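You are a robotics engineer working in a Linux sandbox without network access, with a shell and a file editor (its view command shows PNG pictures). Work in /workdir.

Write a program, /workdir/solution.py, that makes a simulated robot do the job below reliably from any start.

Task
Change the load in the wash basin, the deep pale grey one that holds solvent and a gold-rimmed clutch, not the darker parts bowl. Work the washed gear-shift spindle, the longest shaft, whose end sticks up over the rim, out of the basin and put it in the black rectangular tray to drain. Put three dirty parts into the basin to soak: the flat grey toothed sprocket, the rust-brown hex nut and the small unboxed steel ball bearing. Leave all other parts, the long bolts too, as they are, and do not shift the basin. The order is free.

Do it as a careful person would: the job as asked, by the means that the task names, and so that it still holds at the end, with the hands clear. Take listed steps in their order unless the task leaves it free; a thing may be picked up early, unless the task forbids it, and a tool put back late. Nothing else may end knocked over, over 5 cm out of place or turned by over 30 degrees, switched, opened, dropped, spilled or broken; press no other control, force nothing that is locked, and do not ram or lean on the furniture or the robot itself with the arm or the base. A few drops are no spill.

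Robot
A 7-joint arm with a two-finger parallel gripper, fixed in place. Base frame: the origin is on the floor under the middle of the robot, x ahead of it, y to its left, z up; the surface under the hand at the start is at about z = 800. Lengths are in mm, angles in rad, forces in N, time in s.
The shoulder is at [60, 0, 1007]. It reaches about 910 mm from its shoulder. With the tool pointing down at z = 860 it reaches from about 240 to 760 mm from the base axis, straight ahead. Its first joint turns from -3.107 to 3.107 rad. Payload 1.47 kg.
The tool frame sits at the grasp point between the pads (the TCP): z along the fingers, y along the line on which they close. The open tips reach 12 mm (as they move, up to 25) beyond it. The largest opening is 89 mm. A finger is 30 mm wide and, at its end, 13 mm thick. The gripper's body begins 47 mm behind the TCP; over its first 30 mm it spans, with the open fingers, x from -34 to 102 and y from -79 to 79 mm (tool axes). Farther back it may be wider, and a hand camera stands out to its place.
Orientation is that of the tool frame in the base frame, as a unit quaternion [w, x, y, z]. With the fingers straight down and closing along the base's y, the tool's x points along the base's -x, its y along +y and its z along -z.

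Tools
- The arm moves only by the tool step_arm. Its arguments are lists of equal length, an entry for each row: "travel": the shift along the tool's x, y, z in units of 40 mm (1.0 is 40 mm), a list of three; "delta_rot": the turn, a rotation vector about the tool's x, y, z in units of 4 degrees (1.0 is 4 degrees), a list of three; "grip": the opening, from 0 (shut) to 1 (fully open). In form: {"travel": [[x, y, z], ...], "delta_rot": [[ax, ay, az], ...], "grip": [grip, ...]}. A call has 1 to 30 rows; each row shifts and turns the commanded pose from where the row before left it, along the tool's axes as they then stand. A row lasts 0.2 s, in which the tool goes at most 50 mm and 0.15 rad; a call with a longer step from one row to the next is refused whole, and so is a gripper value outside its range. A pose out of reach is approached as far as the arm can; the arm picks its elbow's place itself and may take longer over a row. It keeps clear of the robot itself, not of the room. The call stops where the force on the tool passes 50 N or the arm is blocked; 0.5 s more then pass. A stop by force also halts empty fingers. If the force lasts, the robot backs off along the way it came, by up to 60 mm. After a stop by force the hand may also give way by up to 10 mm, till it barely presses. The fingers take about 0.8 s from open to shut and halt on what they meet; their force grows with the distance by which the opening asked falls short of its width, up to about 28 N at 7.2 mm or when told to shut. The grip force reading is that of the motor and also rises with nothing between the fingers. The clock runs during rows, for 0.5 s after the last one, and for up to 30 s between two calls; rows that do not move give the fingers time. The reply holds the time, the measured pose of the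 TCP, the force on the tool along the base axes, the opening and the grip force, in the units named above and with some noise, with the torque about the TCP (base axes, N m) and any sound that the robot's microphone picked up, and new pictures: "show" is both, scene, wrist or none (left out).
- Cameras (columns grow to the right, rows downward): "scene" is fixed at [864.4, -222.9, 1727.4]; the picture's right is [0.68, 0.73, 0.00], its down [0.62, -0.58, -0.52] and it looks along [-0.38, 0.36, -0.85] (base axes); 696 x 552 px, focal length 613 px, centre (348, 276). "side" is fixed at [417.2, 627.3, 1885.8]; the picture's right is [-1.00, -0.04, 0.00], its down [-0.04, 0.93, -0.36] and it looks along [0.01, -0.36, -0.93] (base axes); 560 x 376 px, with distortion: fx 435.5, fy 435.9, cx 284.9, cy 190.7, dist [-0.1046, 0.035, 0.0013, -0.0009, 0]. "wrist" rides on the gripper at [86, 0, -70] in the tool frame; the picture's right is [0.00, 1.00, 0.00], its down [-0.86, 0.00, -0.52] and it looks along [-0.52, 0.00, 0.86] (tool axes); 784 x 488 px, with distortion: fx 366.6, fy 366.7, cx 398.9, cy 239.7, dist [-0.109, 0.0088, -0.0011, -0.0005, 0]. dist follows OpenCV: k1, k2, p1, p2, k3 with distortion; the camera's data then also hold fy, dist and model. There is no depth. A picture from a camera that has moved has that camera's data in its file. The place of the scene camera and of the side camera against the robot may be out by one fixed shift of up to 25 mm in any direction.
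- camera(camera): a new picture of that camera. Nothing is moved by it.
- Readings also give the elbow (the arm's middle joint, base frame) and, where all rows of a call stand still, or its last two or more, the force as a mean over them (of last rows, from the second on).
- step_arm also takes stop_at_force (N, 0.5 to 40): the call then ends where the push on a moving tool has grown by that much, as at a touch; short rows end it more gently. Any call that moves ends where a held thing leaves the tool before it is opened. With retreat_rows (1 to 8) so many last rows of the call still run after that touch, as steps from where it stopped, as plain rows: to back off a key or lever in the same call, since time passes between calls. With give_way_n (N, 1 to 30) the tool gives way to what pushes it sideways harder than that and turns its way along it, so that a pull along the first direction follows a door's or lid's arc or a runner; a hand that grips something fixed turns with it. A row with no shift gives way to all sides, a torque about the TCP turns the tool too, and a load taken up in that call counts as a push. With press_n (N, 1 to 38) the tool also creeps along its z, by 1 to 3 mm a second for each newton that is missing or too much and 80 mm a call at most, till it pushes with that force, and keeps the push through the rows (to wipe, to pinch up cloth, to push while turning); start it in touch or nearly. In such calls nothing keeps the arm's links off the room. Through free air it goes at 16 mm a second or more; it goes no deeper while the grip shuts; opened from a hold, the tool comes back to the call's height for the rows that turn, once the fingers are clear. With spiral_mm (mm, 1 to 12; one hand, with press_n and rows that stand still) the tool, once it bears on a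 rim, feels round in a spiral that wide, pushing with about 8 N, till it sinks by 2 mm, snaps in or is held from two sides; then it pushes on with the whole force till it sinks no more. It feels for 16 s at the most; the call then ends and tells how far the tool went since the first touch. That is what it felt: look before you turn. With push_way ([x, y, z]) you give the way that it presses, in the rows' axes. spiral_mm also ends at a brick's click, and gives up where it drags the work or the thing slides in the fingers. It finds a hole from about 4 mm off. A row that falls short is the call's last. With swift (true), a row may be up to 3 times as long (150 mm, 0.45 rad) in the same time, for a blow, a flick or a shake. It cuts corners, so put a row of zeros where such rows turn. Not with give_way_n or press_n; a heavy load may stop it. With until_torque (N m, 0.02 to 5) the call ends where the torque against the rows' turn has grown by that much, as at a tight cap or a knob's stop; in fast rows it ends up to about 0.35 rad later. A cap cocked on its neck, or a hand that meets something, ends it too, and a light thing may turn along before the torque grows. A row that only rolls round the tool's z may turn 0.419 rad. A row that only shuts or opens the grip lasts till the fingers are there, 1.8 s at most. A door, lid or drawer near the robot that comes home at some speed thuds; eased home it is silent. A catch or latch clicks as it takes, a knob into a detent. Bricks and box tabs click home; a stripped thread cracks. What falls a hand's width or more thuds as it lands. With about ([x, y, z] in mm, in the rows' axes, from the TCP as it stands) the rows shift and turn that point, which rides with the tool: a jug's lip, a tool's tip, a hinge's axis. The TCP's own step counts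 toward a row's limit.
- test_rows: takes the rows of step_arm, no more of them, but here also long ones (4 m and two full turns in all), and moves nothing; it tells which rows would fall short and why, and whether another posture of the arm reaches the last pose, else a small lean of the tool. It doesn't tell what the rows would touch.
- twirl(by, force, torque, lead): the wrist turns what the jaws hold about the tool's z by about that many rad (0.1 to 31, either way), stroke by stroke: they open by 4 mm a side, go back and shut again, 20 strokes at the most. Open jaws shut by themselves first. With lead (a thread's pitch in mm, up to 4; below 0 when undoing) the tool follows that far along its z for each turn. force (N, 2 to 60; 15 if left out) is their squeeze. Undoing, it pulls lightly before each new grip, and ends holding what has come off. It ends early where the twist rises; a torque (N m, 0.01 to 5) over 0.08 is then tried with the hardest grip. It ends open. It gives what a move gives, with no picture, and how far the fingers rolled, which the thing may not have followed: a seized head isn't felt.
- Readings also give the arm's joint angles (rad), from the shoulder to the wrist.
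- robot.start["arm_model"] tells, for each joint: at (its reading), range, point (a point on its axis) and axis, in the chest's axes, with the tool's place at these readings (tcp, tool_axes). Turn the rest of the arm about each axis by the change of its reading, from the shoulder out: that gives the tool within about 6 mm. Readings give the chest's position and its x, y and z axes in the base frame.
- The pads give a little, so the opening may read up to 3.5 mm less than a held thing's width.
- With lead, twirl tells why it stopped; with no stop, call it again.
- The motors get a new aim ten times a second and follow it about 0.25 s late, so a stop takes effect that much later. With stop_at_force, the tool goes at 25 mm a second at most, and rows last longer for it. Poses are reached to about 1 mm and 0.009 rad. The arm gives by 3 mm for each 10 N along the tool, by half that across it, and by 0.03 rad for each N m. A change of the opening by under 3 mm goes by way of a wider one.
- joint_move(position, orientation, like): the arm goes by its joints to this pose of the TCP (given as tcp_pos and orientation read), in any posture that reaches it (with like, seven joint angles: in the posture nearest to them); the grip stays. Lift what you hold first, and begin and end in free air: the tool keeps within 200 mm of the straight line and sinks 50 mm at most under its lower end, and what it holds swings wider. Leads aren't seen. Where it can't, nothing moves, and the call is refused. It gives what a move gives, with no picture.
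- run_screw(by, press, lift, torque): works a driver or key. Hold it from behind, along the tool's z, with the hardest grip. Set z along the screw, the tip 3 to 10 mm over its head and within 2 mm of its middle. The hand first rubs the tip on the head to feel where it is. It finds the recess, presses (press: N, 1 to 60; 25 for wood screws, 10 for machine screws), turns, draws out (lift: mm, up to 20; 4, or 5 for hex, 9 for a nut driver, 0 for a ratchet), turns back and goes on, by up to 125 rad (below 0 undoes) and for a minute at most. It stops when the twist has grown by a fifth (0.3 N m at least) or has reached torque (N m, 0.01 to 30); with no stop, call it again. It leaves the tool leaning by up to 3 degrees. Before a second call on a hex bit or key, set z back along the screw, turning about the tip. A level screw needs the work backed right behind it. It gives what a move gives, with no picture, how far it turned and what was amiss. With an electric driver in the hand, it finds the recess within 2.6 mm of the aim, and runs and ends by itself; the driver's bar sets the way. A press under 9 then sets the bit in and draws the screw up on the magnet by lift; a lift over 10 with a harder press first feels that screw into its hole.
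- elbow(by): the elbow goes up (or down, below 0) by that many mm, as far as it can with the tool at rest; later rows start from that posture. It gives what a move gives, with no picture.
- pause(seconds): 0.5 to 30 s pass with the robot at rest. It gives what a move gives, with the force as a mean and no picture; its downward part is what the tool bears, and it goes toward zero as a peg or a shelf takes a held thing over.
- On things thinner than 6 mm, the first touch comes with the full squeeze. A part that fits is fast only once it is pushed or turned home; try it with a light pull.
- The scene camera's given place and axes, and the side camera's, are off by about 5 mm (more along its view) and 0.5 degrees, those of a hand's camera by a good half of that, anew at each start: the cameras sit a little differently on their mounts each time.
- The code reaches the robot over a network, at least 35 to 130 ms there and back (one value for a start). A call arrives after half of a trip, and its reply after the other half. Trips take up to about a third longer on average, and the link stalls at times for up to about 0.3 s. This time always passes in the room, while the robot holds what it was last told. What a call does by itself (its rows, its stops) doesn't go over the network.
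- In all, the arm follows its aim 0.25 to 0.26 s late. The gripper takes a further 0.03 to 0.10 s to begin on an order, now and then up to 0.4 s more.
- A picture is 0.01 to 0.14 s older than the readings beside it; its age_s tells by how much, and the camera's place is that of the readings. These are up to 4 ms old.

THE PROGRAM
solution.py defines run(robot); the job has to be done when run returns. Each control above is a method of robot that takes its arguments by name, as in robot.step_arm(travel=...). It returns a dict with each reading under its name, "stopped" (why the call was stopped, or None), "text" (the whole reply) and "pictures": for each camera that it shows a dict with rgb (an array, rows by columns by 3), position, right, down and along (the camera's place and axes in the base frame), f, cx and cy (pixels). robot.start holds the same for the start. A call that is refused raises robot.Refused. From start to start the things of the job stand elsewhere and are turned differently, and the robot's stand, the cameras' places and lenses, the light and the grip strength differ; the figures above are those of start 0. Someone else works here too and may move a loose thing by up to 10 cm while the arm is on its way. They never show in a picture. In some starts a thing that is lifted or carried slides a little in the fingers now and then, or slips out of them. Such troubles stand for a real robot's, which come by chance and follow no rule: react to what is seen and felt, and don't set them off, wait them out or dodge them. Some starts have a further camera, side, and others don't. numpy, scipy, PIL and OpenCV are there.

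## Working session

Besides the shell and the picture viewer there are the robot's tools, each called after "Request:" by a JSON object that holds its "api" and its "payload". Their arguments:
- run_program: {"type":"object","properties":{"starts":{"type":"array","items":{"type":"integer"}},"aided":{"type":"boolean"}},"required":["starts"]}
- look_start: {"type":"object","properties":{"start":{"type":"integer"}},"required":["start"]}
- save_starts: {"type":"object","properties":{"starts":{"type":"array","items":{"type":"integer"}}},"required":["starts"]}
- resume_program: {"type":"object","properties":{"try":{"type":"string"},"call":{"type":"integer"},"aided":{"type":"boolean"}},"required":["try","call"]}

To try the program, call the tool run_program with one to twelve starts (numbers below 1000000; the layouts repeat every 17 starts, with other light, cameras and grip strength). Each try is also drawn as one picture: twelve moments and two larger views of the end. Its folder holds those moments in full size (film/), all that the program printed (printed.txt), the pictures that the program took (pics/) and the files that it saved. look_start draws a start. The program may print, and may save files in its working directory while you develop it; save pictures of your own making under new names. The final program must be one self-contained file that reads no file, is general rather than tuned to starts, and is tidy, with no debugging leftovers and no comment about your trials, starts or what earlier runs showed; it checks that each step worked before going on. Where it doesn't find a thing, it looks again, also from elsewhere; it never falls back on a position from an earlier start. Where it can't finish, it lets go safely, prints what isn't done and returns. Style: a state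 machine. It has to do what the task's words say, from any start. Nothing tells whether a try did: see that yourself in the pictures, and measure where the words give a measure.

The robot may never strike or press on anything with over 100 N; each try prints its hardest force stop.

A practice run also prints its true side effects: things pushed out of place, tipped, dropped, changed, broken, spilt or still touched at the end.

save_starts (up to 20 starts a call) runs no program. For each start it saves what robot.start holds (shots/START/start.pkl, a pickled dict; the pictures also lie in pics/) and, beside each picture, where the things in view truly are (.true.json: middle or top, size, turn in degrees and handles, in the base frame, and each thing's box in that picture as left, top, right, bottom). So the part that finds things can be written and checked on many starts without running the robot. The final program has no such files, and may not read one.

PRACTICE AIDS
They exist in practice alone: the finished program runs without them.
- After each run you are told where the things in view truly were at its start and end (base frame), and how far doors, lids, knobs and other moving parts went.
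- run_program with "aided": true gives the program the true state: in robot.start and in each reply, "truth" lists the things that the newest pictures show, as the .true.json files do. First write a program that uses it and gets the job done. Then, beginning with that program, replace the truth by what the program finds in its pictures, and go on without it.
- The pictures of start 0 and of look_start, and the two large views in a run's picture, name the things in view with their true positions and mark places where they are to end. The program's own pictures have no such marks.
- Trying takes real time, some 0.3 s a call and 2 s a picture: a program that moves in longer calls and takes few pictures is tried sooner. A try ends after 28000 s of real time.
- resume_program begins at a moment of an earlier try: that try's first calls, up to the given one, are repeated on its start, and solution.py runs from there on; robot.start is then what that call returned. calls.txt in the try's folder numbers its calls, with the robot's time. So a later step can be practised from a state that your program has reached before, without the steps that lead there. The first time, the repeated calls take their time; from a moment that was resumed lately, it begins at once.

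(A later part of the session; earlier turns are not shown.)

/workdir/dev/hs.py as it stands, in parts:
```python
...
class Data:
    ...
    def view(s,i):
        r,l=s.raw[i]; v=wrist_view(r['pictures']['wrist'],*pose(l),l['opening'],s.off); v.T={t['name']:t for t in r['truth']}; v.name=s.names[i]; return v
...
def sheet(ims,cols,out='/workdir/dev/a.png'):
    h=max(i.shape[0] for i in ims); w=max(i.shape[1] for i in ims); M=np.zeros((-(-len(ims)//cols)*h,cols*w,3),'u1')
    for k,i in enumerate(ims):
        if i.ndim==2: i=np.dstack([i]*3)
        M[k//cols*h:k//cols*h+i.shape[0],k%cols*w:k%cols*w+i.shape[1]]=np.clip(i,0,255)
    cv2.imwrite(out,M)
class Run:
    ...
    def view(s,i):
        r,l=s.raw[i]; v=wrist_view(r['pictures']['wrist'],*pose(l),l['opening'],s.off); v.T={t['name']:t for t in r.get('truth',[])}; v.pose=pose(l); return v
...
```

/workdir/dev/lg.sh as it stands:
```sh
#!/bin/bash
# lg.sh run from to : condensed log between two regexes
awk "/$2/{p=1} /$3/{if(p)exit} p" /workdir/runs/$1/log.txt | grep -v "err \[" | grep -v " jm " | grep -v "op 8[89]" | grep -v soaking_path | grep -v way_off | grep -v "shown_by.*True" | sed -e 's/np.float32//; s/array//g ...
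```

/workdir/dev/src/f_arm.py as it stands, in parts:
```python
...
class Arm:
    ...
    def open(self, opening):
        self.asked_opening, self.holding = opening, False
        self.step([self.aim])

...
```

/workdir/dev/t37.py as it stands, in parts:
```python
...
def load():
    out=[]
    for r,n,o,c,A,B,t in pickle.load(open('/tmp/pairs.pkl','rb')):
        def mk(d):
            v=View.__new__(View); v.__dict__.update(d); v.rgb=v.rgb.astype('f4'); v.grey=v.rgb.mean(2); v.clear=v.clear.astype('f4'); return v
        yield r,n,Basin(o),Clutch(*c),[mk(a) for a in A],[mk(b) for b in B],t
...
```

Request:
{"api": "run_program", "payload": {"starts": [102,103,104,105,106,107,108,109], "aided": true}}

```text
start 102: the program ran to its end; ended at 705 s after 322 calls; force stops 0; side effects: none; picture: runs/022_start102/film.png
truly, at the start (base frame, mm): gear-shift spindle middle [842.0, 205.0, 847.0], turned 50.0 degrees; drain tray middle [492.0, 350.0, 833.0], turned 180.0 degrees; front sprocket middle [451.0, 304.0, 812.0], turned -178.0 degrees; wash basin middle [804.0, 206.0, 846.0], turned 90.0 degrees; rusty nut middle [444.0, 220.0, 814.0], turned -178.0 degrees; worn ball bearing middle [252.0, 98.0, 804.0], turned -90.0 degrees; rubber mallet middle [260.0, 370.0, 829.0], turned 94.0 degrees; long flange bolt middle [417.0, 384.0, 811.0], turned -110.0 degrees
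truly, at the end (base frame, mm): gear-shift spindle middle [500.0, 339.0, 818.0], turned 114.0 degrees; drain tray middle [492.0, 350.0, 833.0], turned 179.0 degrees; front sprocket middle [776.0, 165.0, 809.0], turned 1.0 degrees; wash basin middle [804.0, 206.0, 846.0], turned 90.0 degrees; rusty nut middle [730.0, 193.0, 810.0], turned 131.0 degrees; worn ball bearing middle [838.0, 212.0, 808.0], turned -109.0 degrees; sprocket cover middle [468.0, 51.0, 825.0], turned 90.0 degrees; clutch cover middle [510.0, -202.0, 842.0], turned 90.0 degrees; flat screwdriver middle [225.0, -150.0, 815.0], turned 92.0 degrees; kick-start lever middle [647.0, 51.0, 815.0], turned 90.0 degrees; kick-start lever boss middle [634.0, 164.0, 811.0], turned to -0.0 degrees (shut 0.0, open -95.0); long flange bolt middle [499.0, 296.0, 818.0], turned -51.0 degrees
truly, parts that move: worn ball bearing inner race turns from 0 (shut) to 360 (open) degrees: 0 at the start, 0 to 0 on the way, 0 at the end; kick-start lever boss turns from 0 (shut) to -95 (open) degrees: -0 at the start, -0 to -0 on the way, -0 at the end; degreaser bottle trigger turns from 0 (shut) to 20 (open) degrees: -0 at the start, -0 to -0 on the way, -0 at the end; caliper slider slides from 0 (shut) to 150 (open) mm: -0 at the start, -0 to -0 on the way, -0 at the end; bearing box lid turns from 0 (shut) to 150 (open) degrees: -0 at the start, -0 to -0 on the way, -0 at the end

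start 103: the program ran to its end; ended at 1012 s after 479 calls; force stops 0; side effects: none; picture: runs/022_start103/film.png
truly, at the start (base frame, mm): gear-shift spindle middle [842.0, 155.0, 847.0], turned 50.0 degrees; drain tray middle [492.0, 300.0, 833.0], turned 180.0 degrees; front sprocket middle [451.0, 253.0, 812.0], turned -178.0 degrees; wash basin middle [804.0, 155.0, 846.0], turned 90.0 degrees; rusty nut middle [445.0, 169.0, 814.0], turned -178.0 degrees; worn ball bearing middle [316.0, 21.0, 804.0], turned -146.0 degrees; sprocket cover middle [468.0, 0.0, 825.0], turned 90.0 degrees; clutch cover middle [510.0, -252.0, 842.0], turned 90.0 degrees; worn ball bearing inner race middle [316.0, 21.0, 804.0], turned to 0.0 degrees (shut 0.0, open 360.0); flat screwdriver middle [225.0, -200.0, 815.0], turned 92.0 degrees; kick-start lever middle [647.0, 1.0, 815.0], turned 90.0 degrees
truly, at the end (base frame, mm): gear-shift spindle middle [768.0, 278.0, 806.0], turned 52.0 degrees; drain tray middle [492.0, 300.0, 833.0], turned 180.0 degrees; front sprocket middle [782.0, 116.0, 809.0], turned -126.0 degrees; wash basin middle [804.0, 155.0, 846.0], turned 90.0 degrees; rusty nut middle [387.0, 450.0, 816.0], turned -95.0 degrees; worn ball bearing middle [846.0, 178.0, 812.0], turned -123.0 degrees; sprocket cover middle [468.0, 0.0, 825.0], turned 90.0 degrees; clutch cover middle [510.0, -252.0, 842.0], turned 90.0 degrees; kick-start lever boss middle [634.0, 114.0, 811.0], turned to -0.0 degrees (shut 0.0, open -95.0); kick-start lever middle [647.0, 1.0, 815.0], turned 90.0 degrees; long flange bolt middle [510.0, 251.0, 817.0], turned -73.0 degrees; flat screwdriver middle [225.0, -200.0, 815.0], turned 92.0 degrees
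truly, parts that move: worn ball bearing inner race turns from 0 (shut) to 360 (open) degrees: 0 at the start, 0 to 0 on the way, 0 at the end; kick-start lever boss turns from 0 (shut) to -95 (open) degrees: -0 at the start, -0 to -0 on the way, -0 at the end; caliper slider slides from 0 (shut) to 150 (open) mm: -0 at the start, -0 to -0 on the way, -0 at the end; degreaser bottle trigger turns from 0 (shut) to 20 (open) degrees: -0 at the start, -0 to -0 on the way, -0 at the end; bearing box lid turns from 0 (shut) to 150 (open) degrees: -0 at the start, -0 to -0 on the way, -0 at the end; bearing box lid turns from 0 (shut) to 150 (open) degrees: -0 at the start, -0 to -0 on the way, -0 at the end; bearing box lid turns from 0 (shut) to 150 (open) degrees: -0 at the start, -0 to -0 on the way, -0 at the end
Not done: the spindle is not in the tray.
Not done: the hex nut is not in the basin.

start 104: the program ran to its end; ended at 864 s after 392 calls; force stops 0; side effects: none; picture: runs/022_start104/film.png
truly, at the start (base frame, mm): gear-shift spindle middle [842.0, 155.0, 847.0], turned 50.0 degrees; drain tray middle [492.0, 300.0, 833.0], turned 180.0 degrees; front sprocket middle [451.0, 254.0, 812.0], turned -178.0 degrees; wash basin middle [804.0, 156.0, 846.0], turned 90.0 degrees; rusty nut middle [444.0, 170.0, 814.0], turned -178.0 degrees; worn ball bearing middle [215.0, 104.0, 804.0], turned -10.0 degrees; sprocket cover middle [468.0, 1.0, 825.0], turned 90.0 degrees; worn ball bearing inner race middle [215.0, 104.0, 804.0], turned to 0.0 degrees (shut 0.0, open 360.0); long flange bolt middle [502.0, 246.0, 816.0], turned -51.0 degrees; clutch cover middle [510.0, -252.0, 842.0], turned 90.0 degrees; kick-start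 lever boss middle [634.0, 114.0, 811.0], turned to -0.0 degrees (shut 0.0, open -95.0); kick-start lever middle [647.0, 1.0, 815.0], turned 90.0 degrees
truly, at the end (base frame, mm): gear-shift spindle middle [486.0, 313.0, 819.0], turned -62.0 degrees; drain tray middle [493.0, 301.0, 833.0], turned 180.0 degrees; front sprocket middle [774.0, 112.0, 809.0], turned -134.0 degrees; wash basin middle [804.0, 156.0, 846.0], turned 90.0 degrees; rusty nut middle [730.0, 143.0, 810.0], turned 123.0 degrees; worn ball bearing middle [857.0, 180.0, 808.0], turned -68.0 degrees; sprocket cover middle [468.0, 1.0, 825.0], turned 90.0 degrees; clutch cover middle [510.0, -252.0, 842.0], turned 90.0 degrees; long flange bolt middle [503.0, 247.0, 818.0], turned -50.0 degrees; kick-start lever boss middle [634.0, 114.0, 811.0], turned to -0.0 degrees (shut 0.0, open -95.0); kick-start lever middle [647.0, 1.0, 815.0], turned 90.0 degrees; flat screwdriver middle [225.0, -200.0, 815.0], turned 92.0 degrees
truly, parts that move: worn ball bearing inner race turns from 0 (shut) to 360 (open) degrees: 0 at the start, -0.1 to 0 on the way, 0 at the end; kick-start lever boss turns from 0 (shut) to -95 (open) degrees: -0 at the start, -0 to -0 on the way, -0 at the end; caliper slider slides from 0 (shut) to 150 (open) mm: -0 at the start, -0 to -0 on the way, -0 at the end; bearing box lid turns from 0 (shut) to 150 (open) degrees: -0 at the start, -0 to -0 on the way, -0 at the end; degreaser bottle trigger turns from 0 (shut) to 20 (open) degrees: -0 at the start, -0 to -0 on the way, -0 at the end; bearing box lid turns from 0 (shut) to 150 (open) degrees: -0 at the start, -0 to -0 on the way, -0 at the end; bearing box lid turns from 0 (shut) to 150 (open) degrees: -0 at the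 start, -0 to -0 on the way, -0 at the end

start 105: the program ran to its end; ended at 972 s after 455 calls; force stops 0; side effects: none; picture: runs/022_start105/film.png
truly, at the start (base frame, mm): gear-shift spindle middle [842.0, 205.0, 847.0], turned 50.0 degrees; drain tray middle [492.0, 350.0, 833.0], turned 180.0 degrees; front sprocket middle [451.0, 304.0, 812.0], turned -178.0 degrees; wash basin middle [804.0, 206.0, 846.0], turned 90.0 degrees; rusty nut middle [444.0, 220.0, 814.0], turned -178.0 degrees; worn ball bearing middle [221.0, 54.0, 804.0], turned 19.0 degrees; long flange bolt middle [502.0, 296.0, 816.0], turned -51.0 degrees; long flange bolt middle [417.0, 384.0, 811.0], turned -110.0 degrees; sprocket cover middle [468.0, 51.0, 825.0], turned 90.0 degrees; long flange bolt middle [562.0, 397.0, 820.0], turned -156.0 degrees; long flange bolt middle [433.0, 461.0, 812.0], turned -92.0 degrees; kick-start lever boss middle [634.0, 164.0, 811.0], turned to -0.0 degrees (shut 0.0, open -95.0); rubber mallet middle [260.0, 370.0, 829.0], turned 94.0 degrees; worn ball bearing inner race middle [221.0, 54.0, 804.0], turned to 0.0 degrees (shut 0.0, open 360.0); clutch bolt middle [755.0, 225.0, 862.0], turned 136.0 degrees; clutch bolt middle [758.0, 255.0, 848.0], turned 136.0 degrees
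truly, at the end (base frame, mm): gear-shift spindle middle [518.0, 381.0, 817.0], turned -64.0 degrees; drain tray middle [493.0, 351.0, 833.0], turned 180.0 degrees; front sprocket middle [772.0, 158.0, 809.0], turned -61.0 degrees; wash basin middle [803.0, 205.0, 846.0], turned 90.0 degrees; rusty nut middle [869.0, 237.0, 810.0], turned -74.0 degrees; worn ball bearing middle [731.0, 193.0, 808.0], turned -57.0 degrees; sprocket cover middle [469.0, 49.0, 825.0], turned 92.0 degrees; clutch cover middle [510.0, -202.0, 842.0], turned 90.0 degrees; flat screwdriver middle [225.0, -150.0, 815.0], turned 92.0 degrees; kick-start lever middle [647.0, 51.0, 815.0], turned 90.0 degrees; kick-start lever boss middle [634.0, 164.0, 811.0], turned to -0.1 degrees (shut 0.0, open -95.0); long flange bolt middle [502.0, 297.0, 818.0], turned -51.0 degrees
truly, parts that move: kick-start lever boss turns from 0 (shut) to -95 (open) degrees: -0 at the start, -0.1 to -0 on the way, -0.1 at the end; worn ball bearing inner race turns from 0 (shut) to 360 (open) degrees: 0 at the start, 0 to 1.5 on the way, 1.5 at the end; degreaser bottle trigger turns from 0 (shut) to 20 (open) degrees: -0 at the start, -0 to -0 on the way, -0 at the end; caliper slider slides from 0 (shut) to 150 (open) mm: -0 at the start, -0 to -0 on the way, -0 at the end; bearing box lid turns from 0 (shut) to 150 (open) degrees: -0 at the start, -0 to -0 on the way, -0 at the end

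start 106: the program ran to its end; ended at 855 s after 365 calls; force stops 0; side effects: none; picture: runs/022_start106/film.png
truly, at the start (base frame, mm): gear-shift spindle middle [842.0, 255.0, 847.0], turned 50.0 degrees; drain tray middle [492.0, 400.0, 833.0], turned 180.0 degrees; front sprocket middle [451.0, 354.0, 812.0], turned -178.0 degrees; wash basin middle [804.0, 256.0, 846.0], turned 90.0 degrees; rusty nut middle [444.0, 270.0, 814.0], turned -178.0 degrees; worn ball bearing middle [319.0, 193.0, 804.0], turned 78.0 degrees; sprocket cover middle [468.0, 101.0, 825.0], turned 90.0 degrees; clutch cover middle [510.0, -152.0, 842.0], turned 90.0 degrees; flat screwdriver middle [225.0, -100.0, 815.0], turned 92.0 degrees; worn ball bearing inner race middle [319.0, 193.0, 804.0], turned to 0.0 degrees (shut 0.0, open 360.0)
truly, at the end (base frame, mm): gear-shift spindle middle [655.0, 410.0, 820.0], turned 81.0 degrees; drain tray middle [492.0, 400.0, 833.0], turned 180.0 degrees; front sprocket middle [781.0, 216.0, 809.0], turned -117.0 degrees; wash basin middle [804.0, 256.0, 846.0], turned 90.0 degrees; rusty nut middle [729.0, 237.0, 810.0], turned 126.0 degrees; worn ball bearing middle [843.0, 280.0, 813.0], turned -52.0 degrees; sprocket cover middle [469.0, 100.0, 825.0], turned 90.0 degrees; clutch cover middle [510.0, -152.0, 842.0], turned 90.0 degrees; flat screwdriver middle [225.0, -100.0, 815.0], turned 92.0 degrees; kick-start lever middle [646.0, 101.0, 815.0], turned 90.0 degrees; oil-filter rotor cover middle [695.0, -207.0, 875.0], turned 93.0 degrees; kick-start lever boss middle [634.0, 214.0, 811.0], turned to -0.0 degrees (shut 0.0, open -95.0)
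truly, parts that move: worn ball bearing inner race turns from 0 (shut) to 360 (open) degrees: 0 at the start, 0 to 0 on the way, 0 at the end; kick-start lever boss turns from 0 (shut) to -95 (open) degrees: -0 at the start, -0 to -0 on the way, -0 at the end; degreaser bottle trigger turns from 0 (shut) to 20 (open) degrees: -0 at the start, -0 to -0 on the way, -0 at the end; caliper slider slides from 0 (shut) to 150 (open) mm: -0 at the start, -0 to -0 on the way, -0 at the end; bearing box lid turns from 0 (shut) to 150 (open) degrees: -0 at the start, -0 to -0 on the way, -0 at the end; bearing box lid turns from 0 (shut) to 150 (open) degrees: -0 at the start, -0 to -0 on the way, -0 at the end; bearing box lid turns from 0 (shut) to 150 (open) degrees: -0 at the start, -0 to -0 on the way, -0 at the end
Not done: the spindle is not in the tray.

start 107: the program ran to its end; ended at 843 s after 398 calls; force stops 0; side effects: none; picture: runs/022_start107/film.png
truly, at the start (base frame, mm): gear-shift spindle middle [842.0, 155.0, 847.0], turned 50.0 degrees; drain tray middle [492.0, 300.0, 833.0], turned 180.0 degrees; front sprocket middle [451.0, 254.0, 812.0], turned -178.0 degrees; wash basin middle [804.0, 156.0, 846.0], turned 90.0 degrees; rusty nut middle [444.0, 170.0, 814.0], turned -178.0 degrees; worn ball bearing middle [309.0, 49.0, 804.0], turned 173.0 degrees; long flange bolt middle [502.0, 246.0, 816.0], turned -51.0 degrees; long flange bolt middle [417.0, 334.0, 811.0], turned -110.0 degrees; long flange bolt middle [562.0, 347.0, 820.0], turned -156.0 degrees; long flange bolt middle [433.0, 411.0, 812.0], turned -92.0 degrees; rubber mallet middle [260.0, 320.0, 829.0], turned 94.0 degrees; sprocket cover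 middle [468.0, 1.0, 825.0], turned 90.0 degrees; worn ball bearing inner race middle [309.0, 49.0, 804.0], turned to 0.0 degrees (shut 0.0, open 360.0); kick-start lever boss middle [634.0, 114.0, 811.0], turned to -0.0 degrees (shut 0.0, open -95.0)
truly, at the end (base frame, mm): gear-shift spindle middle [504.0, 293.0, 818.0], turned 119.0 degrees; drain tray middle [493.0, 301.0, 833.0], turned 180.0 degrees; front sprocket middle [773.0, 106.0, 808.0], turned -80.0 degrees; wash basin middle [804.0, 155.0, 846.0], turned 90.0 degrees; rusty nut middle [728.0, 141.0, 810.0], turned -114.0 degrees; worn ball bearing middle [852.0, 174.0, 808.0], turned -174.0 degrees; sprocket cover middle [468.0, 1.0, 825.0], turned 90.0 degrees; clutch cover middle [510.0, -252.0, 842.0], turned 90.0 degrees; long flange bolt middle [502.0, 247.0, 818.0], turned -51.0 degrees; kick-start lever boss middle [634.0, 114.0, 811.0], turned to -0.0 degrees (shut 0.0, open -95.0); kick-start lever middle [647.0, 1.0, 815.0], turned 90.0 degrees; flat screwdriver middle [225.0, -200.0, 815.0], turned 92.0 degrees
truly, parts that move: worn ball bearing inner race turns from 0 (shut) to 360 (open) degrees: 0 at the start, 0 to 0 on the way, 0 at the end; kick-start lever boss turns from 0 (shut) to -95 (open) degrees: -0 at the start, -0 to -0 on the way, -0 at the end; caliper slider slides from 0 (shut) to 150 (open) mm: -0 at the start, -0 to -0 on the way, -0 at the end; bearing box lid turns from 0 (shut) to 150 (open) degrees: -0 at the start, -0 to -0 on the way, -0 at the end; bearing box lid turns from 0 (shut) to 150 (open) degrees: -0 at the start, -0 to -0 on the way, -0 at the end; bearing box lid turns from 0 (shut) to 150 (open) degrees: -0 at the start, -0 to -0 on the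 way, -0 at the end; degreaser bottle trigger turns from 0 (shut) to 20 (open) degrees: -0 at the start, -0 to -0 on the way, -0 at the end

start 108: the program ran to its end; ended at 1200 s after 529 calls; force stops 0; side effects: none; picture: runs/022_start108/film.png
truly, at the start (base frame, mm): gear-shift spindle middle [842.0, 205.0, 847.0], turned 50.0 degrees; drain tray middle [492.0, 350.0, 833.0], turned 180.0 degrees; front sprocket middle [451.0, 304.0, 812.0], turned -178.0 degrees; wash basin middle [804.0, 206.0, 846.0], turned 90.0 degrees; rusty nut middle [444.0, 220.0, 814.0], turned -178.0 degrees; worn ball bearing middle [222.0, 114.0, 804.0], turned 93.0 degrees; sprocket cover middle [468.0, 51.0, 825.0], turned 90.0 degrees; worn ball bearing inner race middle [222.0, 114.0, 804.0], turned to 0.0 degrees (shut 0.0, open 360.0); long flange bolt middle [502.0, 296.0, 816.0], turned -51.0 degrees; long flange bolt middle [417.0, 384.0, 811.0], turned -110.0 degrees; kick-start lever boss middle [634.0, 164.0, 811.0], turned to -0.0 degrees (shut 0.0, open -95.0); rubber mallet middle [260.0, 370.0, 829.0], turned 94.0 degrees; long flange bolt middle [562.0, 397.0, 820.0], turned -156.0 degrees; long flange bolt middle [433.0, 461.0, 812.0], turned -92.0 degrees
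truly, at the end (base frame, mm): gear-shift spindle middle [497.0, 373.0, 817.0], turned 112.0 degrees; drain tray middle [493.0, 351.0, 833.0], turned 180.0 degrees; front sprocket middle [779.0, 167.0, 809.0], turned -62.0 degrees; wash basin middle [804.0, 206.0, 846.0], turned 90.0 degrees; rusty nut middle [850.0, 216.0, 810.0], turned 44.0 degrees; worn ball bearing middle [823.0, 263.0, 808.0], turned -164.0 degrees; sprocket cover middle [468.0, 51.0, 825.0], turned 90.0 degrees; clutch cover middle [510.0, -202.0, 842.0], turned 90.0 degrees; flat screwdriver middle [225.0, -150.0, 815.0], turned 92.0 degrees; kick-start lever middle [647.0, 51.0, 815.0], turned 90.0 degrees; kick-start lever boss middle [634.0, 164.0, 811.0], turned to -0.0 degrees (shut 0.0, open -95.0); long flange bolt middle [502.0, 295.0, 818.0], turned -51.0 degrees
truly, parts that move: worn ball bearing inner race turns from 0 (shut) to 360 (open) degrees: 0 at the start, -1.6 to 1.4 on the way, -1.6 at the end; kick-start lever boss turns from 0 (shut) to -95 (open) degrees: -0 at the start, -0 to -0 on the way, -0 at the end; degreaser bottle trigger turns from 0 (shut) to 20 (open) degrees: -0 at the start, -0 to -0 on the way, -0 at the end; caliper slider slides from 0 (shut) to 150 (open) mm: -0 at the start, -0 to -0 on the way, -0 at the end; bearing box lid turns from 0 (shut) to 150 (open) degrees: -0 at the start, -0 to -0 on the way, -0 at the end; bearing box lid turns from 0 (shut) to 150 (open) degrees: -0 at the start, -0 to -0 on the way, -0 at the end; bearing box lid turns from 0 (shut) to 150 (open) degrees: -0 at the start, -0 to -0 on the way, -0 at the end
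Not done: the ball bearing is not in the basin.

start 109: the program ran to its end; ended at 1238 s after 575 calls; force stops 0; side effects: none; picture: runs/022_start109/film.png
truly, at the start (base frame, mm): gear-shift spindle middle [842.0, 205.0, 847.0], turned 50.0 degrees; drain tray middle [492.0, 350.0, 833.0], turned 180.0 degrees; front sprocket middle [451.0, 304.0, 812.0], turned -178.0 degrees; wash basin middle [804.0, 206.0, 846.0], turned 90.0 degrees; rusty nut middle [444.0, 220.0, 814.0], turned -178.0 degrees; worn ball bearing middle [241.0, 122.0, 804.0], turned 28.0 degrees; sprocket cover middle [468.0, 51.0, 825.0], turned 90.0 degrees; worn ball bearing inner race middle [241.0, 122.0, 804.0], turned to 0.0 degrees (shut 0.0, open 360.0); long flange bolt middle [502.0, 296.0, 816.0], turned -51.0 degrees; long flange bolt middle [417.0, 384.0, 811.0], turned -110.0 degrees; kick-start lever boss middle [634.0, 164.0, 811.0], turned to -0.0 degrees (shut 0.0, open -95.0)
truly, at the end (base frame, mm): gear-shift spindle middle [504.0, 339.0, 818.0], turned 119.0 degrees; drain tray middle [493.0, 351.0, 833.0], turned 180.0 degrees; front sprocket middle [776.0, 156.0, 807.0], turned -86.0 degrees; wash basin middle [805.0, 206.0, 846.0], turned 90.0 degrees; rusty nut middle [635.0, 264.0, 811.0], turned 34.0 degrees; worn ball bearing middle [856.0, 228.0, 813.0], turned -84.0 degrees; sprocket cover middle [468.0, 51.0, 825.0], turned 90.0 degrees; clutch cover middle [510.0, -202.0, 842.0], turned 90.0 degrees; flat screwdriver middle [225.0, -150.0, 815.0], turned 92.0 degrees; kick-start lever middle [647.0, 51.0, 815.0], turned 90.0 degrees; kick-start lever boss middle [634.0, 164.0, 811.0], turned to -0.0 degrees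 (shut 0.0, open -95.0); long flange bolt middle [502.0, 297.0, 818.0], turned -51.0 degrees
truly, parts that move: worn ball bearing inner race turns from 0 (shut) to 360 (open) degrees: 0 at the start, 0 to 0 on the way, 0 at the end; kick-start lever boss turns from 0 (shut) to -95 (open) degrees: -0 at the start, -0 to -0 on the way, -0 at the end; degreaser bottle trigger turns from 0 (shut) to 20 (open) degrees: -0 at the start, -0 to -0 on the way, -0 at the end; caliper slider slides from 0 (shut) to 150 (open) mm: -0 at the start, -0 to -0 on the way, -0 at the end; bearing box lid turns from 0 (shut) to 150 (open) degrees: -0 at the start, -0 to -0 on the way, -0 at the end; bearing box lid turns from 0 (shut) to 150 (open) degrees: -0 at the start, -0 to -0 on the way, -0 at the end; bearing box lid turns from 0 (shut) to 150 (open) degrees: -0 at the start, -0 to -0 on the way, -0 at the end; left carton flap turns from 0 (shut) to 190 (open) degrees: -0 at the start, -0 to -0 on the way, -0 at the end
Not done: the hex nut is not in the basin.
```

```bash
cd /workdir/dev; python sumy.py 022
```

```text
022_start102 SURVEY G:spin SLIP@LAY_S[748.4,278.8,1056.5] G:spin f G:spr h63 SLIP@CARRY[685.2,205.8,932.1] f G:spr h61 f G:bal h69 SLIP@CARRY[716.2,202.3,951.9] f SEARCH_PART f FALLEN G:bal h69 f G:hex h62 SLIP@CARRY[437.2,229.6,934.9] f G:hex h62
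022_start103 SURVEY G:spin SLIP@LAY_S[571.0,352.4,1004.4] SEARCH_SPINDLE G:spin SEARCH_SPINDLE G:spin touch@GRASP_S G:spin touch@GRASP_S G:spin touch@GRASP_S SEARCH_SPINDLE SEARCH_SPINDLE GIVE_UP f G:spr h59 SLIP@CARRY[446.2,255.0,934.0] f G:spr h61 SLIP@CARRY[449.5,255.5,932.5] f G:spr h61 f G:bal h71 SLIP@CARRY[404.8,47.3,937.5] f f G:bal h39 f G:hex h65 SLIP@CARRY[656.7,157.9,951.9] f SEARCH_PART f G:hex DRAG_PART GIVE_UP
022_start104 SURVEY G:spin SLIP@LAY_S[589.7,343.5,1004.9] G:spin G:spin G:spin touch@GRASP_S f G:spr h60 SLIP@CARRY[569.4,221.9,939.9] f SEARCH_PART f G:spr h74 f G:spr h55 SLIP@CARRY[491.7,224.2,936.2] f G:spr h55 f G:bal h40 SLIP@CARRY[508.7,154.4,943.2] f f G:bal h33 f G:hex h60 SLIP@CARRY[441.6,178.8,936.5] f G:hex h61
022_start105 SURVEY G:spin SLIP@LAY_S[725.2,327.3,1013.8] G:spin touch@GRASP_S G:spin G:spin touch@GRASP_S G:spin touch@GRASP_S G:spin SLIP@LIFT_[774.0,238.5,912.7] G:spin f G:spr h53 SLIP@CARRY[666.4,220.9,939.3] f f G:spr h47 f G:bal h54 SLIP@CARRY[663.3,170.8,943.9] f f G:bal h50 f G:hex h35 SLIP@CARRY[522.3,242.8,944.1] f f G:hex h37 f f G:hex h37 touch@RELEASE
022_start106 SURVEY G:spin SLIP@LAY_S[590.9,440.6,1003.5] G:spin G:spin G:spin G:spin G:spin G:spin G:spin G:spin GIVE_UP f G:spr h59 SLIP@CARRY[587.4,311.3,941.3] f G:spr h57 f G:bal h75 SLIP@CARRY[371.4,217.2,938.0] f SEARCH_PART f FALLEN G:bal h32 f G:hex h62 SLIP@CARRY[711.7,240.9,951.4] f G:hex h68 f G:hex h69
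022_start107 SURVEY G:spin SLIP@LAY_S[756.8,262.6,1014.7] G:spin SLIP@LAY_S[703.9,254.7,1023.5] SEARCH_SPINDLE G:spin f G:spr h60 SLIP@CARRY[562.2,224.7,937.7] f f G:spr h52 f G:bal h35 SLIP@CARRY[404.7,69.4,935.9] f f G:bal h75 f G:hex h61 SLIP@CARRY[444.4,178.1,935.3] f f G:hex h61 f f G:hex h61
022_start108 SURVEY G:spin SLIP@LAY_S[634.7,311.2,1050.6] G:spin f G:spr h61 SLIP@CARRY[588.8,262.3,941.2] f G:spr h55 f G:bal h35 SLIP@CARRY[325.0,121.3,936.6] f G:bal h38 SLIP@CARRY[848.9,216.1,948.3] thud@CARRY_P f SEARCH_PART f FALLEN REACH@FIND_FALLEN_PART RECOVER f SEARCH_PART f FALLEN REACH@FIND_FALLEN_PART RECOVER f SEARCH_PART SURVEY f SEARCH_PART f FALLEN REACH@FIND_FALLEN_PART RECOVER GIVE_UP f G:hex h32 SLIP@CARRY[444.4,228.5,939.3] f G:hex h28
022_start109 SURVEY G:spin touch@LIFT_SP SLIP@LIFT_[860.3,241.7,930.9] G:spin SLIP@LAY_S[748.6,282.3,1053.1] SEARCH_SPINDLE G:spin f G:spr h59 SLIP@CARRY[445.1,304.6,933.6] f G:spr h60 SLIP@CARRY[609.8,252.9,943.1] f G:spr h53 f G:spr h76 f G:spr h53 f G:bal h69 SLIP@CARRY[340.7,134.7,935.0] f G:bal h38 f G:hex h64 SLIP@CARRY[710.5,193.3,953.0] f G:hex h35 f G:hex h71 SLIP@CARRY[626.9,235.3,944.3] f SEARCH_PART f SEARCH_PART f SEARCH_PART SURVEY f SEARCH_PART f SEARCH_PART f SEARCH_PART SURVEY GIVE_UP
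```

```bash
cd /workdir/dev; ./lg.sh 022_start103 "LAY_SPINDLE" "FIND_PART" 260 | grep -v "tray_berth" | head -70; ./lg.sh 022_start106 "LAY_SPINDLE" "FIND_PART" 260 | head -14
```

```text
LAY_SPINDLE 98.1 spindle
 . 47 fault 104.0 [571.0, 352.4, 1004.4] F [0.4, 1.1, -0.8] op 0.2  INJECTED the held thing left the tool 
FIND_SPINDLE 104.0 spindle
 pic 13 TRUE gear-shift spindle [744.0, 295.0, 806.0] 43.0 170
 TRUE rusty nut [444.0, 171.0, 814.0] -178.0 4
 pic 14 pic 15 find_spindle [5.7] None 
SEARCH_SPINDLE 114.5 spindle
 pic 16 pic 17 pic 18 pic 19 pic 20 spindle_leads [0.0] [([738.04, 307.41, 815. ], dtype=float32), ([559.2 , 344.31, 815. ], dtype=float32)] 
FIND_SPINDLE 143.0 spindle
 pic 21 pic 22 pic 23 find_clutch [1.3] Clutch(centre=([771.85, 190.29, 861.45]), axis=([-0.43, 0.41, 0.8 ])) 
 find_spindle [5.9] None 
 pic 24 pic 25 pic 26 find_spindle [6.1] Spindle(origin=([656.02, 230.31, 813.9 ]), axes=([[ 0.75, 0.12, 0.65], [ 0.66, -0.03, -0.75], [-0.07, 0.99, -0.1 ]])) 
GRASP_SPINDLE 172.7 spindle
 spindle_grasp [8.2] [738.29 305.04 820.37] [ 0.13 0.01 -0.99] -2.06305008808431
FIND_SPINDLE 172.7 spindle
 pic 27 pic 28 pic 29 find_spindle [6.0] None 
SEARCH_SPINDLE 196.3 spindle
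 pic 30 pic 31 pic 32 pic 33 pic 34 spindle_leads [0.0] [([738.8 , 307.94, 815. ], dtype=float32), ([559.99, 344.91, 815. ], dtype=float32)] 
FIND_SPINDLE 225.1 spindle
 pic 35 pic 36 pic 37 find_clutch [1.2] Clutch(centre=([772.25, 190.48, 859.27]), axis=([-0.42, 0.38, 0.83])) 
 find_spindle [6.0] None 
 pic 38 pic 39 pic 40 find_spindle [6.3] Spindle(origin=([654.21, 225.06, 817.28]), axes=([[ 0.72, 0.14, 0.68], [ 0.7 , -0.11, -0.71], [-0.03, 0.98, -0.17]])) 
GRASP_SPINDLE 253.9 spindle
 spindle_grasp [9.0] [736.04 312.91 829.17] [ 0.32 -0.19 -0.93] 2.0989909172058105
 . 132 step9 279.1 [714.3, 326.7, 946.0] F [-0.8, -0.5, -0.8] op 29.7  
 . 133 step11g5 281.9 [713.8, 325.8, 893.4] F [0.6, -0.6, 0.2] op 29.7  
 pic 41 . 136 step18g4 287.2 [734.3, 313.9, 832.9] F [0.6, 0.2, -0.3] op 29.7  STOP 18: guard
 . 137 step1 287.9 [733.9, 313.7, 834.5] F [-1.0, 0.2, -0.3] op 29.7  
 . 138 step1 289.7 [734.5, 313.9, 836.0] F [0.1, 1.3, 2.6] op 6.2  
 . 139 step1 290.8 [733.9, 313.5, 834.5] F [0.5, 0.3, -1.0] op 30.2  
 . 140 step7 293.0 [713.1, 326.1, 893.1] F [-0.1, 0.3, -0.1] op 30.2  
FIND_SPINDLE 293.0 spindle
 pic 42 TRUE gear-shift spindle [749.0, 291.0, 806.0] 45.0 170
 pic 43 pic 44 find_spindle [6.6] Spindle(origin=([661.14, 216.13, 815.88]), axes=([[ 0.69, 0.19, 0.7 ], [ 0.72, -0.15, -0.67], [-0.03, 0.97, -0.24]])) 
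GRASP_SPINDLE 301.9 spindle
 spindle_grasp [9.1] [744. 312.86 829.69] [ 0.3 -0.23 -0.93] 3.2708256107008538
 . 150 step9 327.6 [717.6, 324.0, 945.2] F [0.3, 0.6, -0.5] op 29.7  
 . 151 step11g5 330.4 [722.7, 328.4, 895.4] F [-0.5, 0.8, 0.6] op 29.7  
 pic 45 . 154 step18g4 335.9 [743.7, 312.9, 832.4] F [-0.2, -0.1, 0.4] op 29.7  STOP 18: guard
 . 155 step1 336.7 [743.0, 313.7, 833.4] F [-0.8, 0.3, -0.4] op 29.7  
 . 156 step1 338.7 [742.5, 315.1, 834.7] F [-1.7, 0.0, 2.8] op 4.1  
 . 157 step1 339.8 [743.3, 313.6, 833.1] F [-0.7, 0.0, 0.6] op 30.1  
 . 158 step7 341.8 [723.3, 327.8, 893.4] F [0.4, 0.0, 0.1] op 30.1  
FIND_SPINDLE 341.8 spindle
 pic 46 TRUE gear-shift spindle [760.0, 283.0, 806.0] 50.0 170
 pic 47 pic 48 find_spindle [6.3] Spindle(origin=([679.52, 209.84, 829.57]), axes=([[ 0.66, 0.18, 0.73], [ 0.74, 0.05, -0.67], [-0.16, 0.98, -0.1 ]])) 
GRASP_SPINDLE 350.8 spindle
 spindle_grasp [8.7] [753.83 305.6 828.1 ] [ 0.32 -0.25 -0.91] 1.55033566548218
 . 168 step9 375.1 [724.1, 317.7, 946.0] F [0.4, -0.5, 0.0] op 29.5  
 . 169 step11g5 377.9 [732.0, 323.1, 891.9] F [-0.9, 0.4, -0.7] op 29.5  
 pic 49 . 172 step18g4 383.1 [752.4, 306.1, 832.3] F [-0.9, -1.0, 0.7] op 29.4  STOP 18: guard
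 . 173 step1 383.9 [752.1, 306.1, 833.0] F [0.3, 0.7, -0.7] op 29.4  
 . 174 step1 385.6 [752.3, 307.0, 834.5] F [0.2, 1.2, 2.2] op 4.1  
 . 175 step1 386.6 [752.2, 306.2, 832.9] F [0.5, 0.5, 0.1] op 29.8  
 . 176 step7 388.6 [731.8, 322.8, 891.4] F [0.5, -0.7, -0.8] op 29.8  
FIND_SPINDLE 388.6 spindle
 pic 50 TRUE gear-shift spindle [768.0, 278.0, 806.0] 52.0 170
 pic 51 pic 52 find_spindle [6.3] None 
SEARCH_SPINDLE 397.4 spindle
 pic 53 pic 54 pic 55 pic 56 pic 57 spindle_leads [0.0] [([767.89, 303.01, 815. ], dtype=float32), ([558.24, 343.66, 815. ], dtype=float32)] 
FIND_SPINDLE 426.5 spindle
 pic 58 pic 59 pic 60 find_clutch [1.3] Clutch(centre=([771.88, 189.97, 859.97]), axis=([-0.42, 0.39, 0.82])) 
 find_spindle [6.1] None 
 pic 61 pic 62 pic 63 find_spindle [6.5] None 
 pic 64 pic 65 pic 66 find_spindle [6.2] None 
SEARCH_SPINDLE 472.6 spindle
 pic 67 pic 68 pic 69 pic 70 pic 71 spindle_leads [0.0] [([768.15, 303.18, 815. ], dtype=float32), ([558.87, 344.19, 815. ], dtype=float32)] 
GIVE_UP 501.7 spindle
FIND_BASIN 501.7 sprocket
 pic 72 pic 73 pic 74 refit [1.1] [803.71 155.5 800. ] [803.8 155.59 800. ] 0.58
LAY_SPINDLE 107.0 spindle
 . 47 fault 112.7 [590.9, 440.6, 1003.5] F [0.4, -0.4, 0.4] op 0.1  INJECTED the held thing left the tool 
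FIND_SPINDLE 112.7 spindle
 pic 13 TRUE gear-shift spindle [655.0, 410.0, 820.0] 81.0 60
 pic 14 pic 15 find_spindle [6.2] Spindle(origin=([648.31, 296.41, 813.41]), axes=([[ 0.17, 0.18, 0.97], [ 0.98, 0.03, -0.17], [-0.06, 0.98, -0.17]])) 
GRASP_SPINDLE 124.7 spindle
 spindle_grasp [7.9] [667.67 409.46 819.33] [ 0. 0.15 -0.99] -1.507084521411834
FIND_SPINDLE 124.7 spindle
 pic 16 pic 17 pic 18 find_spindle [6.1] Spindle(origin=([648.64, 296.24, 809.88]), axes=([[ 0.16, -0.03, 0.99], [ 0.99, 0.03, -0.16], [-0.03, 1. , 0.03]])) 
GRASP_SPINDLE 149.8 spindle
 spindle_grasp [8.3] [667.73 411.69 819.46] [ 0.01 0.15 -0.99] -1.498144393630703
FIND_SPINDLE 149.8 spindle
 pic 19 pic 20 pic 21 find_spindle [5.5] Spindle(origin=([647.58, 291.22, 811.97]), axes=([[ 0.16, -0.3 , 0.94], [ 0.99, 0.07, -0.15], [-0.02, 0.95, 0.31]])) 
GRASP_SPINDLE 174.2 spindle
```

```bash
cd /workdir/dev; cat > t57.py <<'E'
from hs import *
import sys
ims=[]
for a in sys.argv[1:]:
    run,I=a.split(':'); R=Run(run)
    for i in map(int,I.split(',')):
        im=R.view(i).picture[...,::-1].copy(); cv2.putText(im,f'{run[-3:]} {i}',(10,30),0,1,(0,255,255),2); ims.append(im)
sheet(ims,2 if len(ims)<5 else 3)
E
python t57.py 022_start103:24,25,26 022_start106:13,14,15
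```

```text
(no output)
```

View /workdir/dev/a.png

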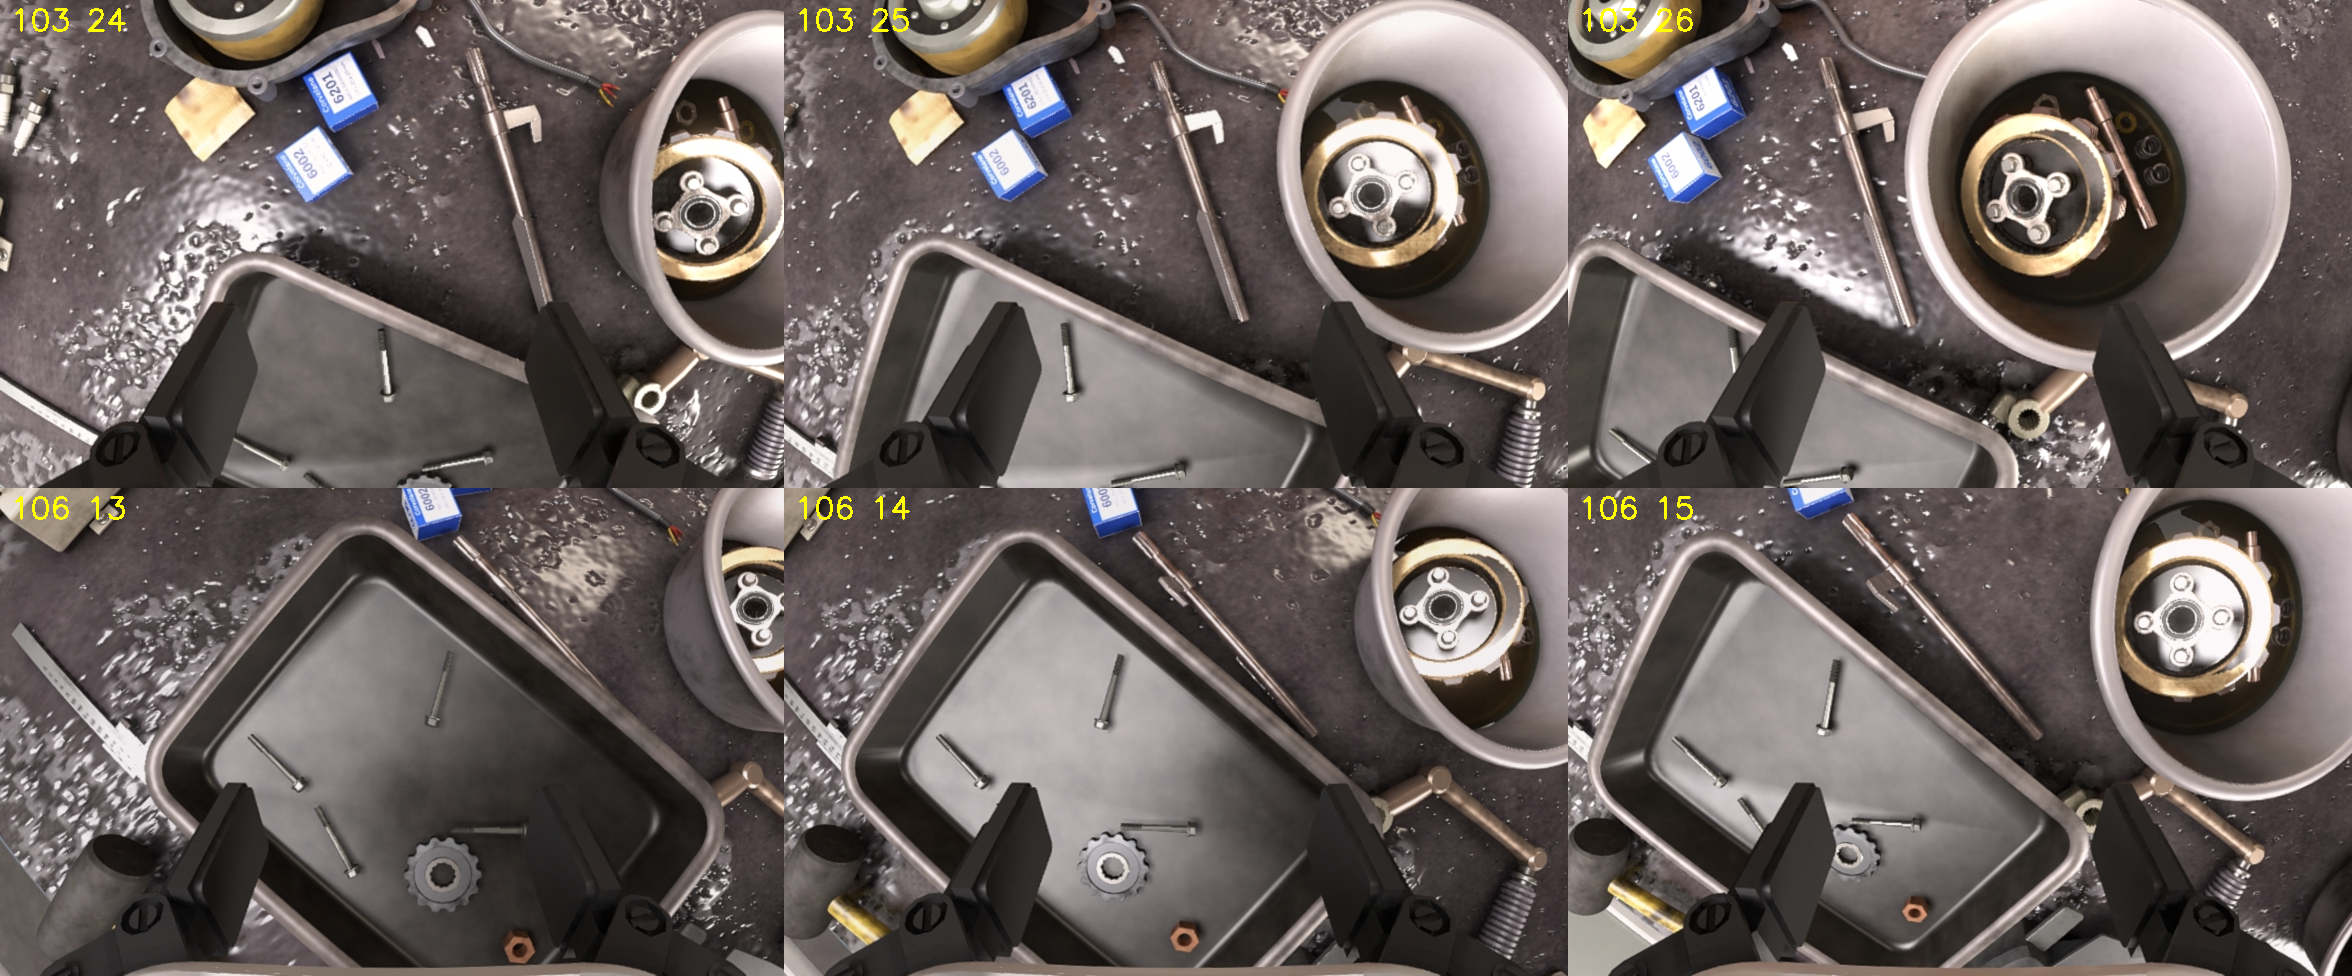

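```bash
cd /workdir/dev; cat an1.py | head -40; ls /workdir/runs | tr '\n' ' '; grep -l "LAY_SPINDLE" /workdir/runs/*/log.txt | wc -l; python - <<'E'
import pickle,glob
r,l=pickle.load(open('/workdir/runs/022_start106/015_wrist.pkl','rb'))
print([t for t in r['truth'] if 'spindle' in t['name']])
E
```

```text
from lib import *
from geo2 import *
from scipy.optimize import fsolve
def spose(t):
    H=(t['foot_top_z'][1]-t['foot_top_z'][0])/2; cz=np.cos(np.radians(t['tilt']))
    f=lambda e:115*abs(np.sin(e))+24.5*np.sqrt(max(0,np.cos(e)**2-cz**2))+9*abs(cz)-H
    es=np.linspace(0,1.4,1400); e=es[np.argmin([abs(f(x)) for x in es])]
    y=np.radians(t['yaw']); u=np.array([np.cos(y)*np.cos(e),np.sin(y)*np.cos(e),np.sin(e)]); n=np.cross(Z,u); n/=np.linalg.norm(n); up=np.cross(u,n)
    ro=np.arcsin(np.clip(-cz/np.cos(e),-1,1)); d=-up*np.cos(ro)-n*np.sin(ro)
    return np.array(t['centre'])-15.5*d,u,d
def pose(l):
    w,x,y,z=l['orientation']; return np.array(l['tcp_pos']),Rot.from_quat([x,y,z,w]).as_matrix()
if __name__=='__main__':
  for f in sorted(glob.glob(f'../runs/{sys.argv[1]}*/*.pkl')):
    r,l=pickle.load(open(f,'rb')); p,R=pose(l); T={t['name']:t for t in r['truth']}; n=f.split('/')[-1]
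    if 9<=int(n[:2])<=18 and 'gear-shift spindle' in T:
        c,u,d=spose(T['gear-shift spindle']); ut=R.T@u
        print(n,'collar',R.T@(c+53*u-p),'u',ut,'pitch %.1f'%np.degrees(np.arcsin(ut[2])),'d',R.T@d,'elev %.1f'%np.degrees(np.arcsin(u[2])),l['opening'],l['wrist_force'],l['ft_torque'])
    if 'inbasin' in n:
        b=np.array(T['wash basin']['centre'])-[0,0,46]; H=hand(l['opening']); P=p-b+H@R.T
        print(n,[(round(float(g(P).min()),1),H[g(P).argmin()]) for g in (basin,clutch,small)],l['wrist_force'],R.T@l['wrist_force'],R.T@l['ft_torque'], T.get('clutch pack'))
002_start0 003_start0 004_start0 005_start1 005_start11 005_start12 005_start13 005_start15 005_start3 005_start4 005_start9 006_start0 007_start0 008_start11 008_start12 008_start2 008_start9 009_start2 009_start3 009_start5 009_start6 009_start8 009_start9 010_start0 010_start1 010_start10 010_start14 010_start16 010_start7 011_start12 011_start13 011_start15 011_start4 012_start12 012_start13 012_start15 012_start4 013_start17 013_start19 013_start20 013_start22 013_start25 013_start28 014_start12 014_start13 014_start15 014_start6 015_start12 016_start34 016_start35 016_start36 016_start37 016_start38 016_start39 016_start40 016_start41 016_start42 016_start43 016_start44 016_start45 017_start1 017_start13 017_start2 017_start3 017_start4 017_start5 017_start7 017_start9 018_start1 018_start10 018_start4 018_start5 018_start8 019_start34 019_start35 019_start36 019_start38 019_start39 019_start40 019_start45 019_start46 020_start39 021_start39 022_start102 022_start103 022_start104 022_start105 022_start106 022_start107 022_start108 022_start109 63
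[{'name': 'gear-shift spindle', 'centre': [655.0, 410.0, 820.0], 'size': [230.0, 49.0, 18.0], 'yaw': 81.0, 'tilt': 60, 'foot_top_z': [794.0, 846.0]}]
```

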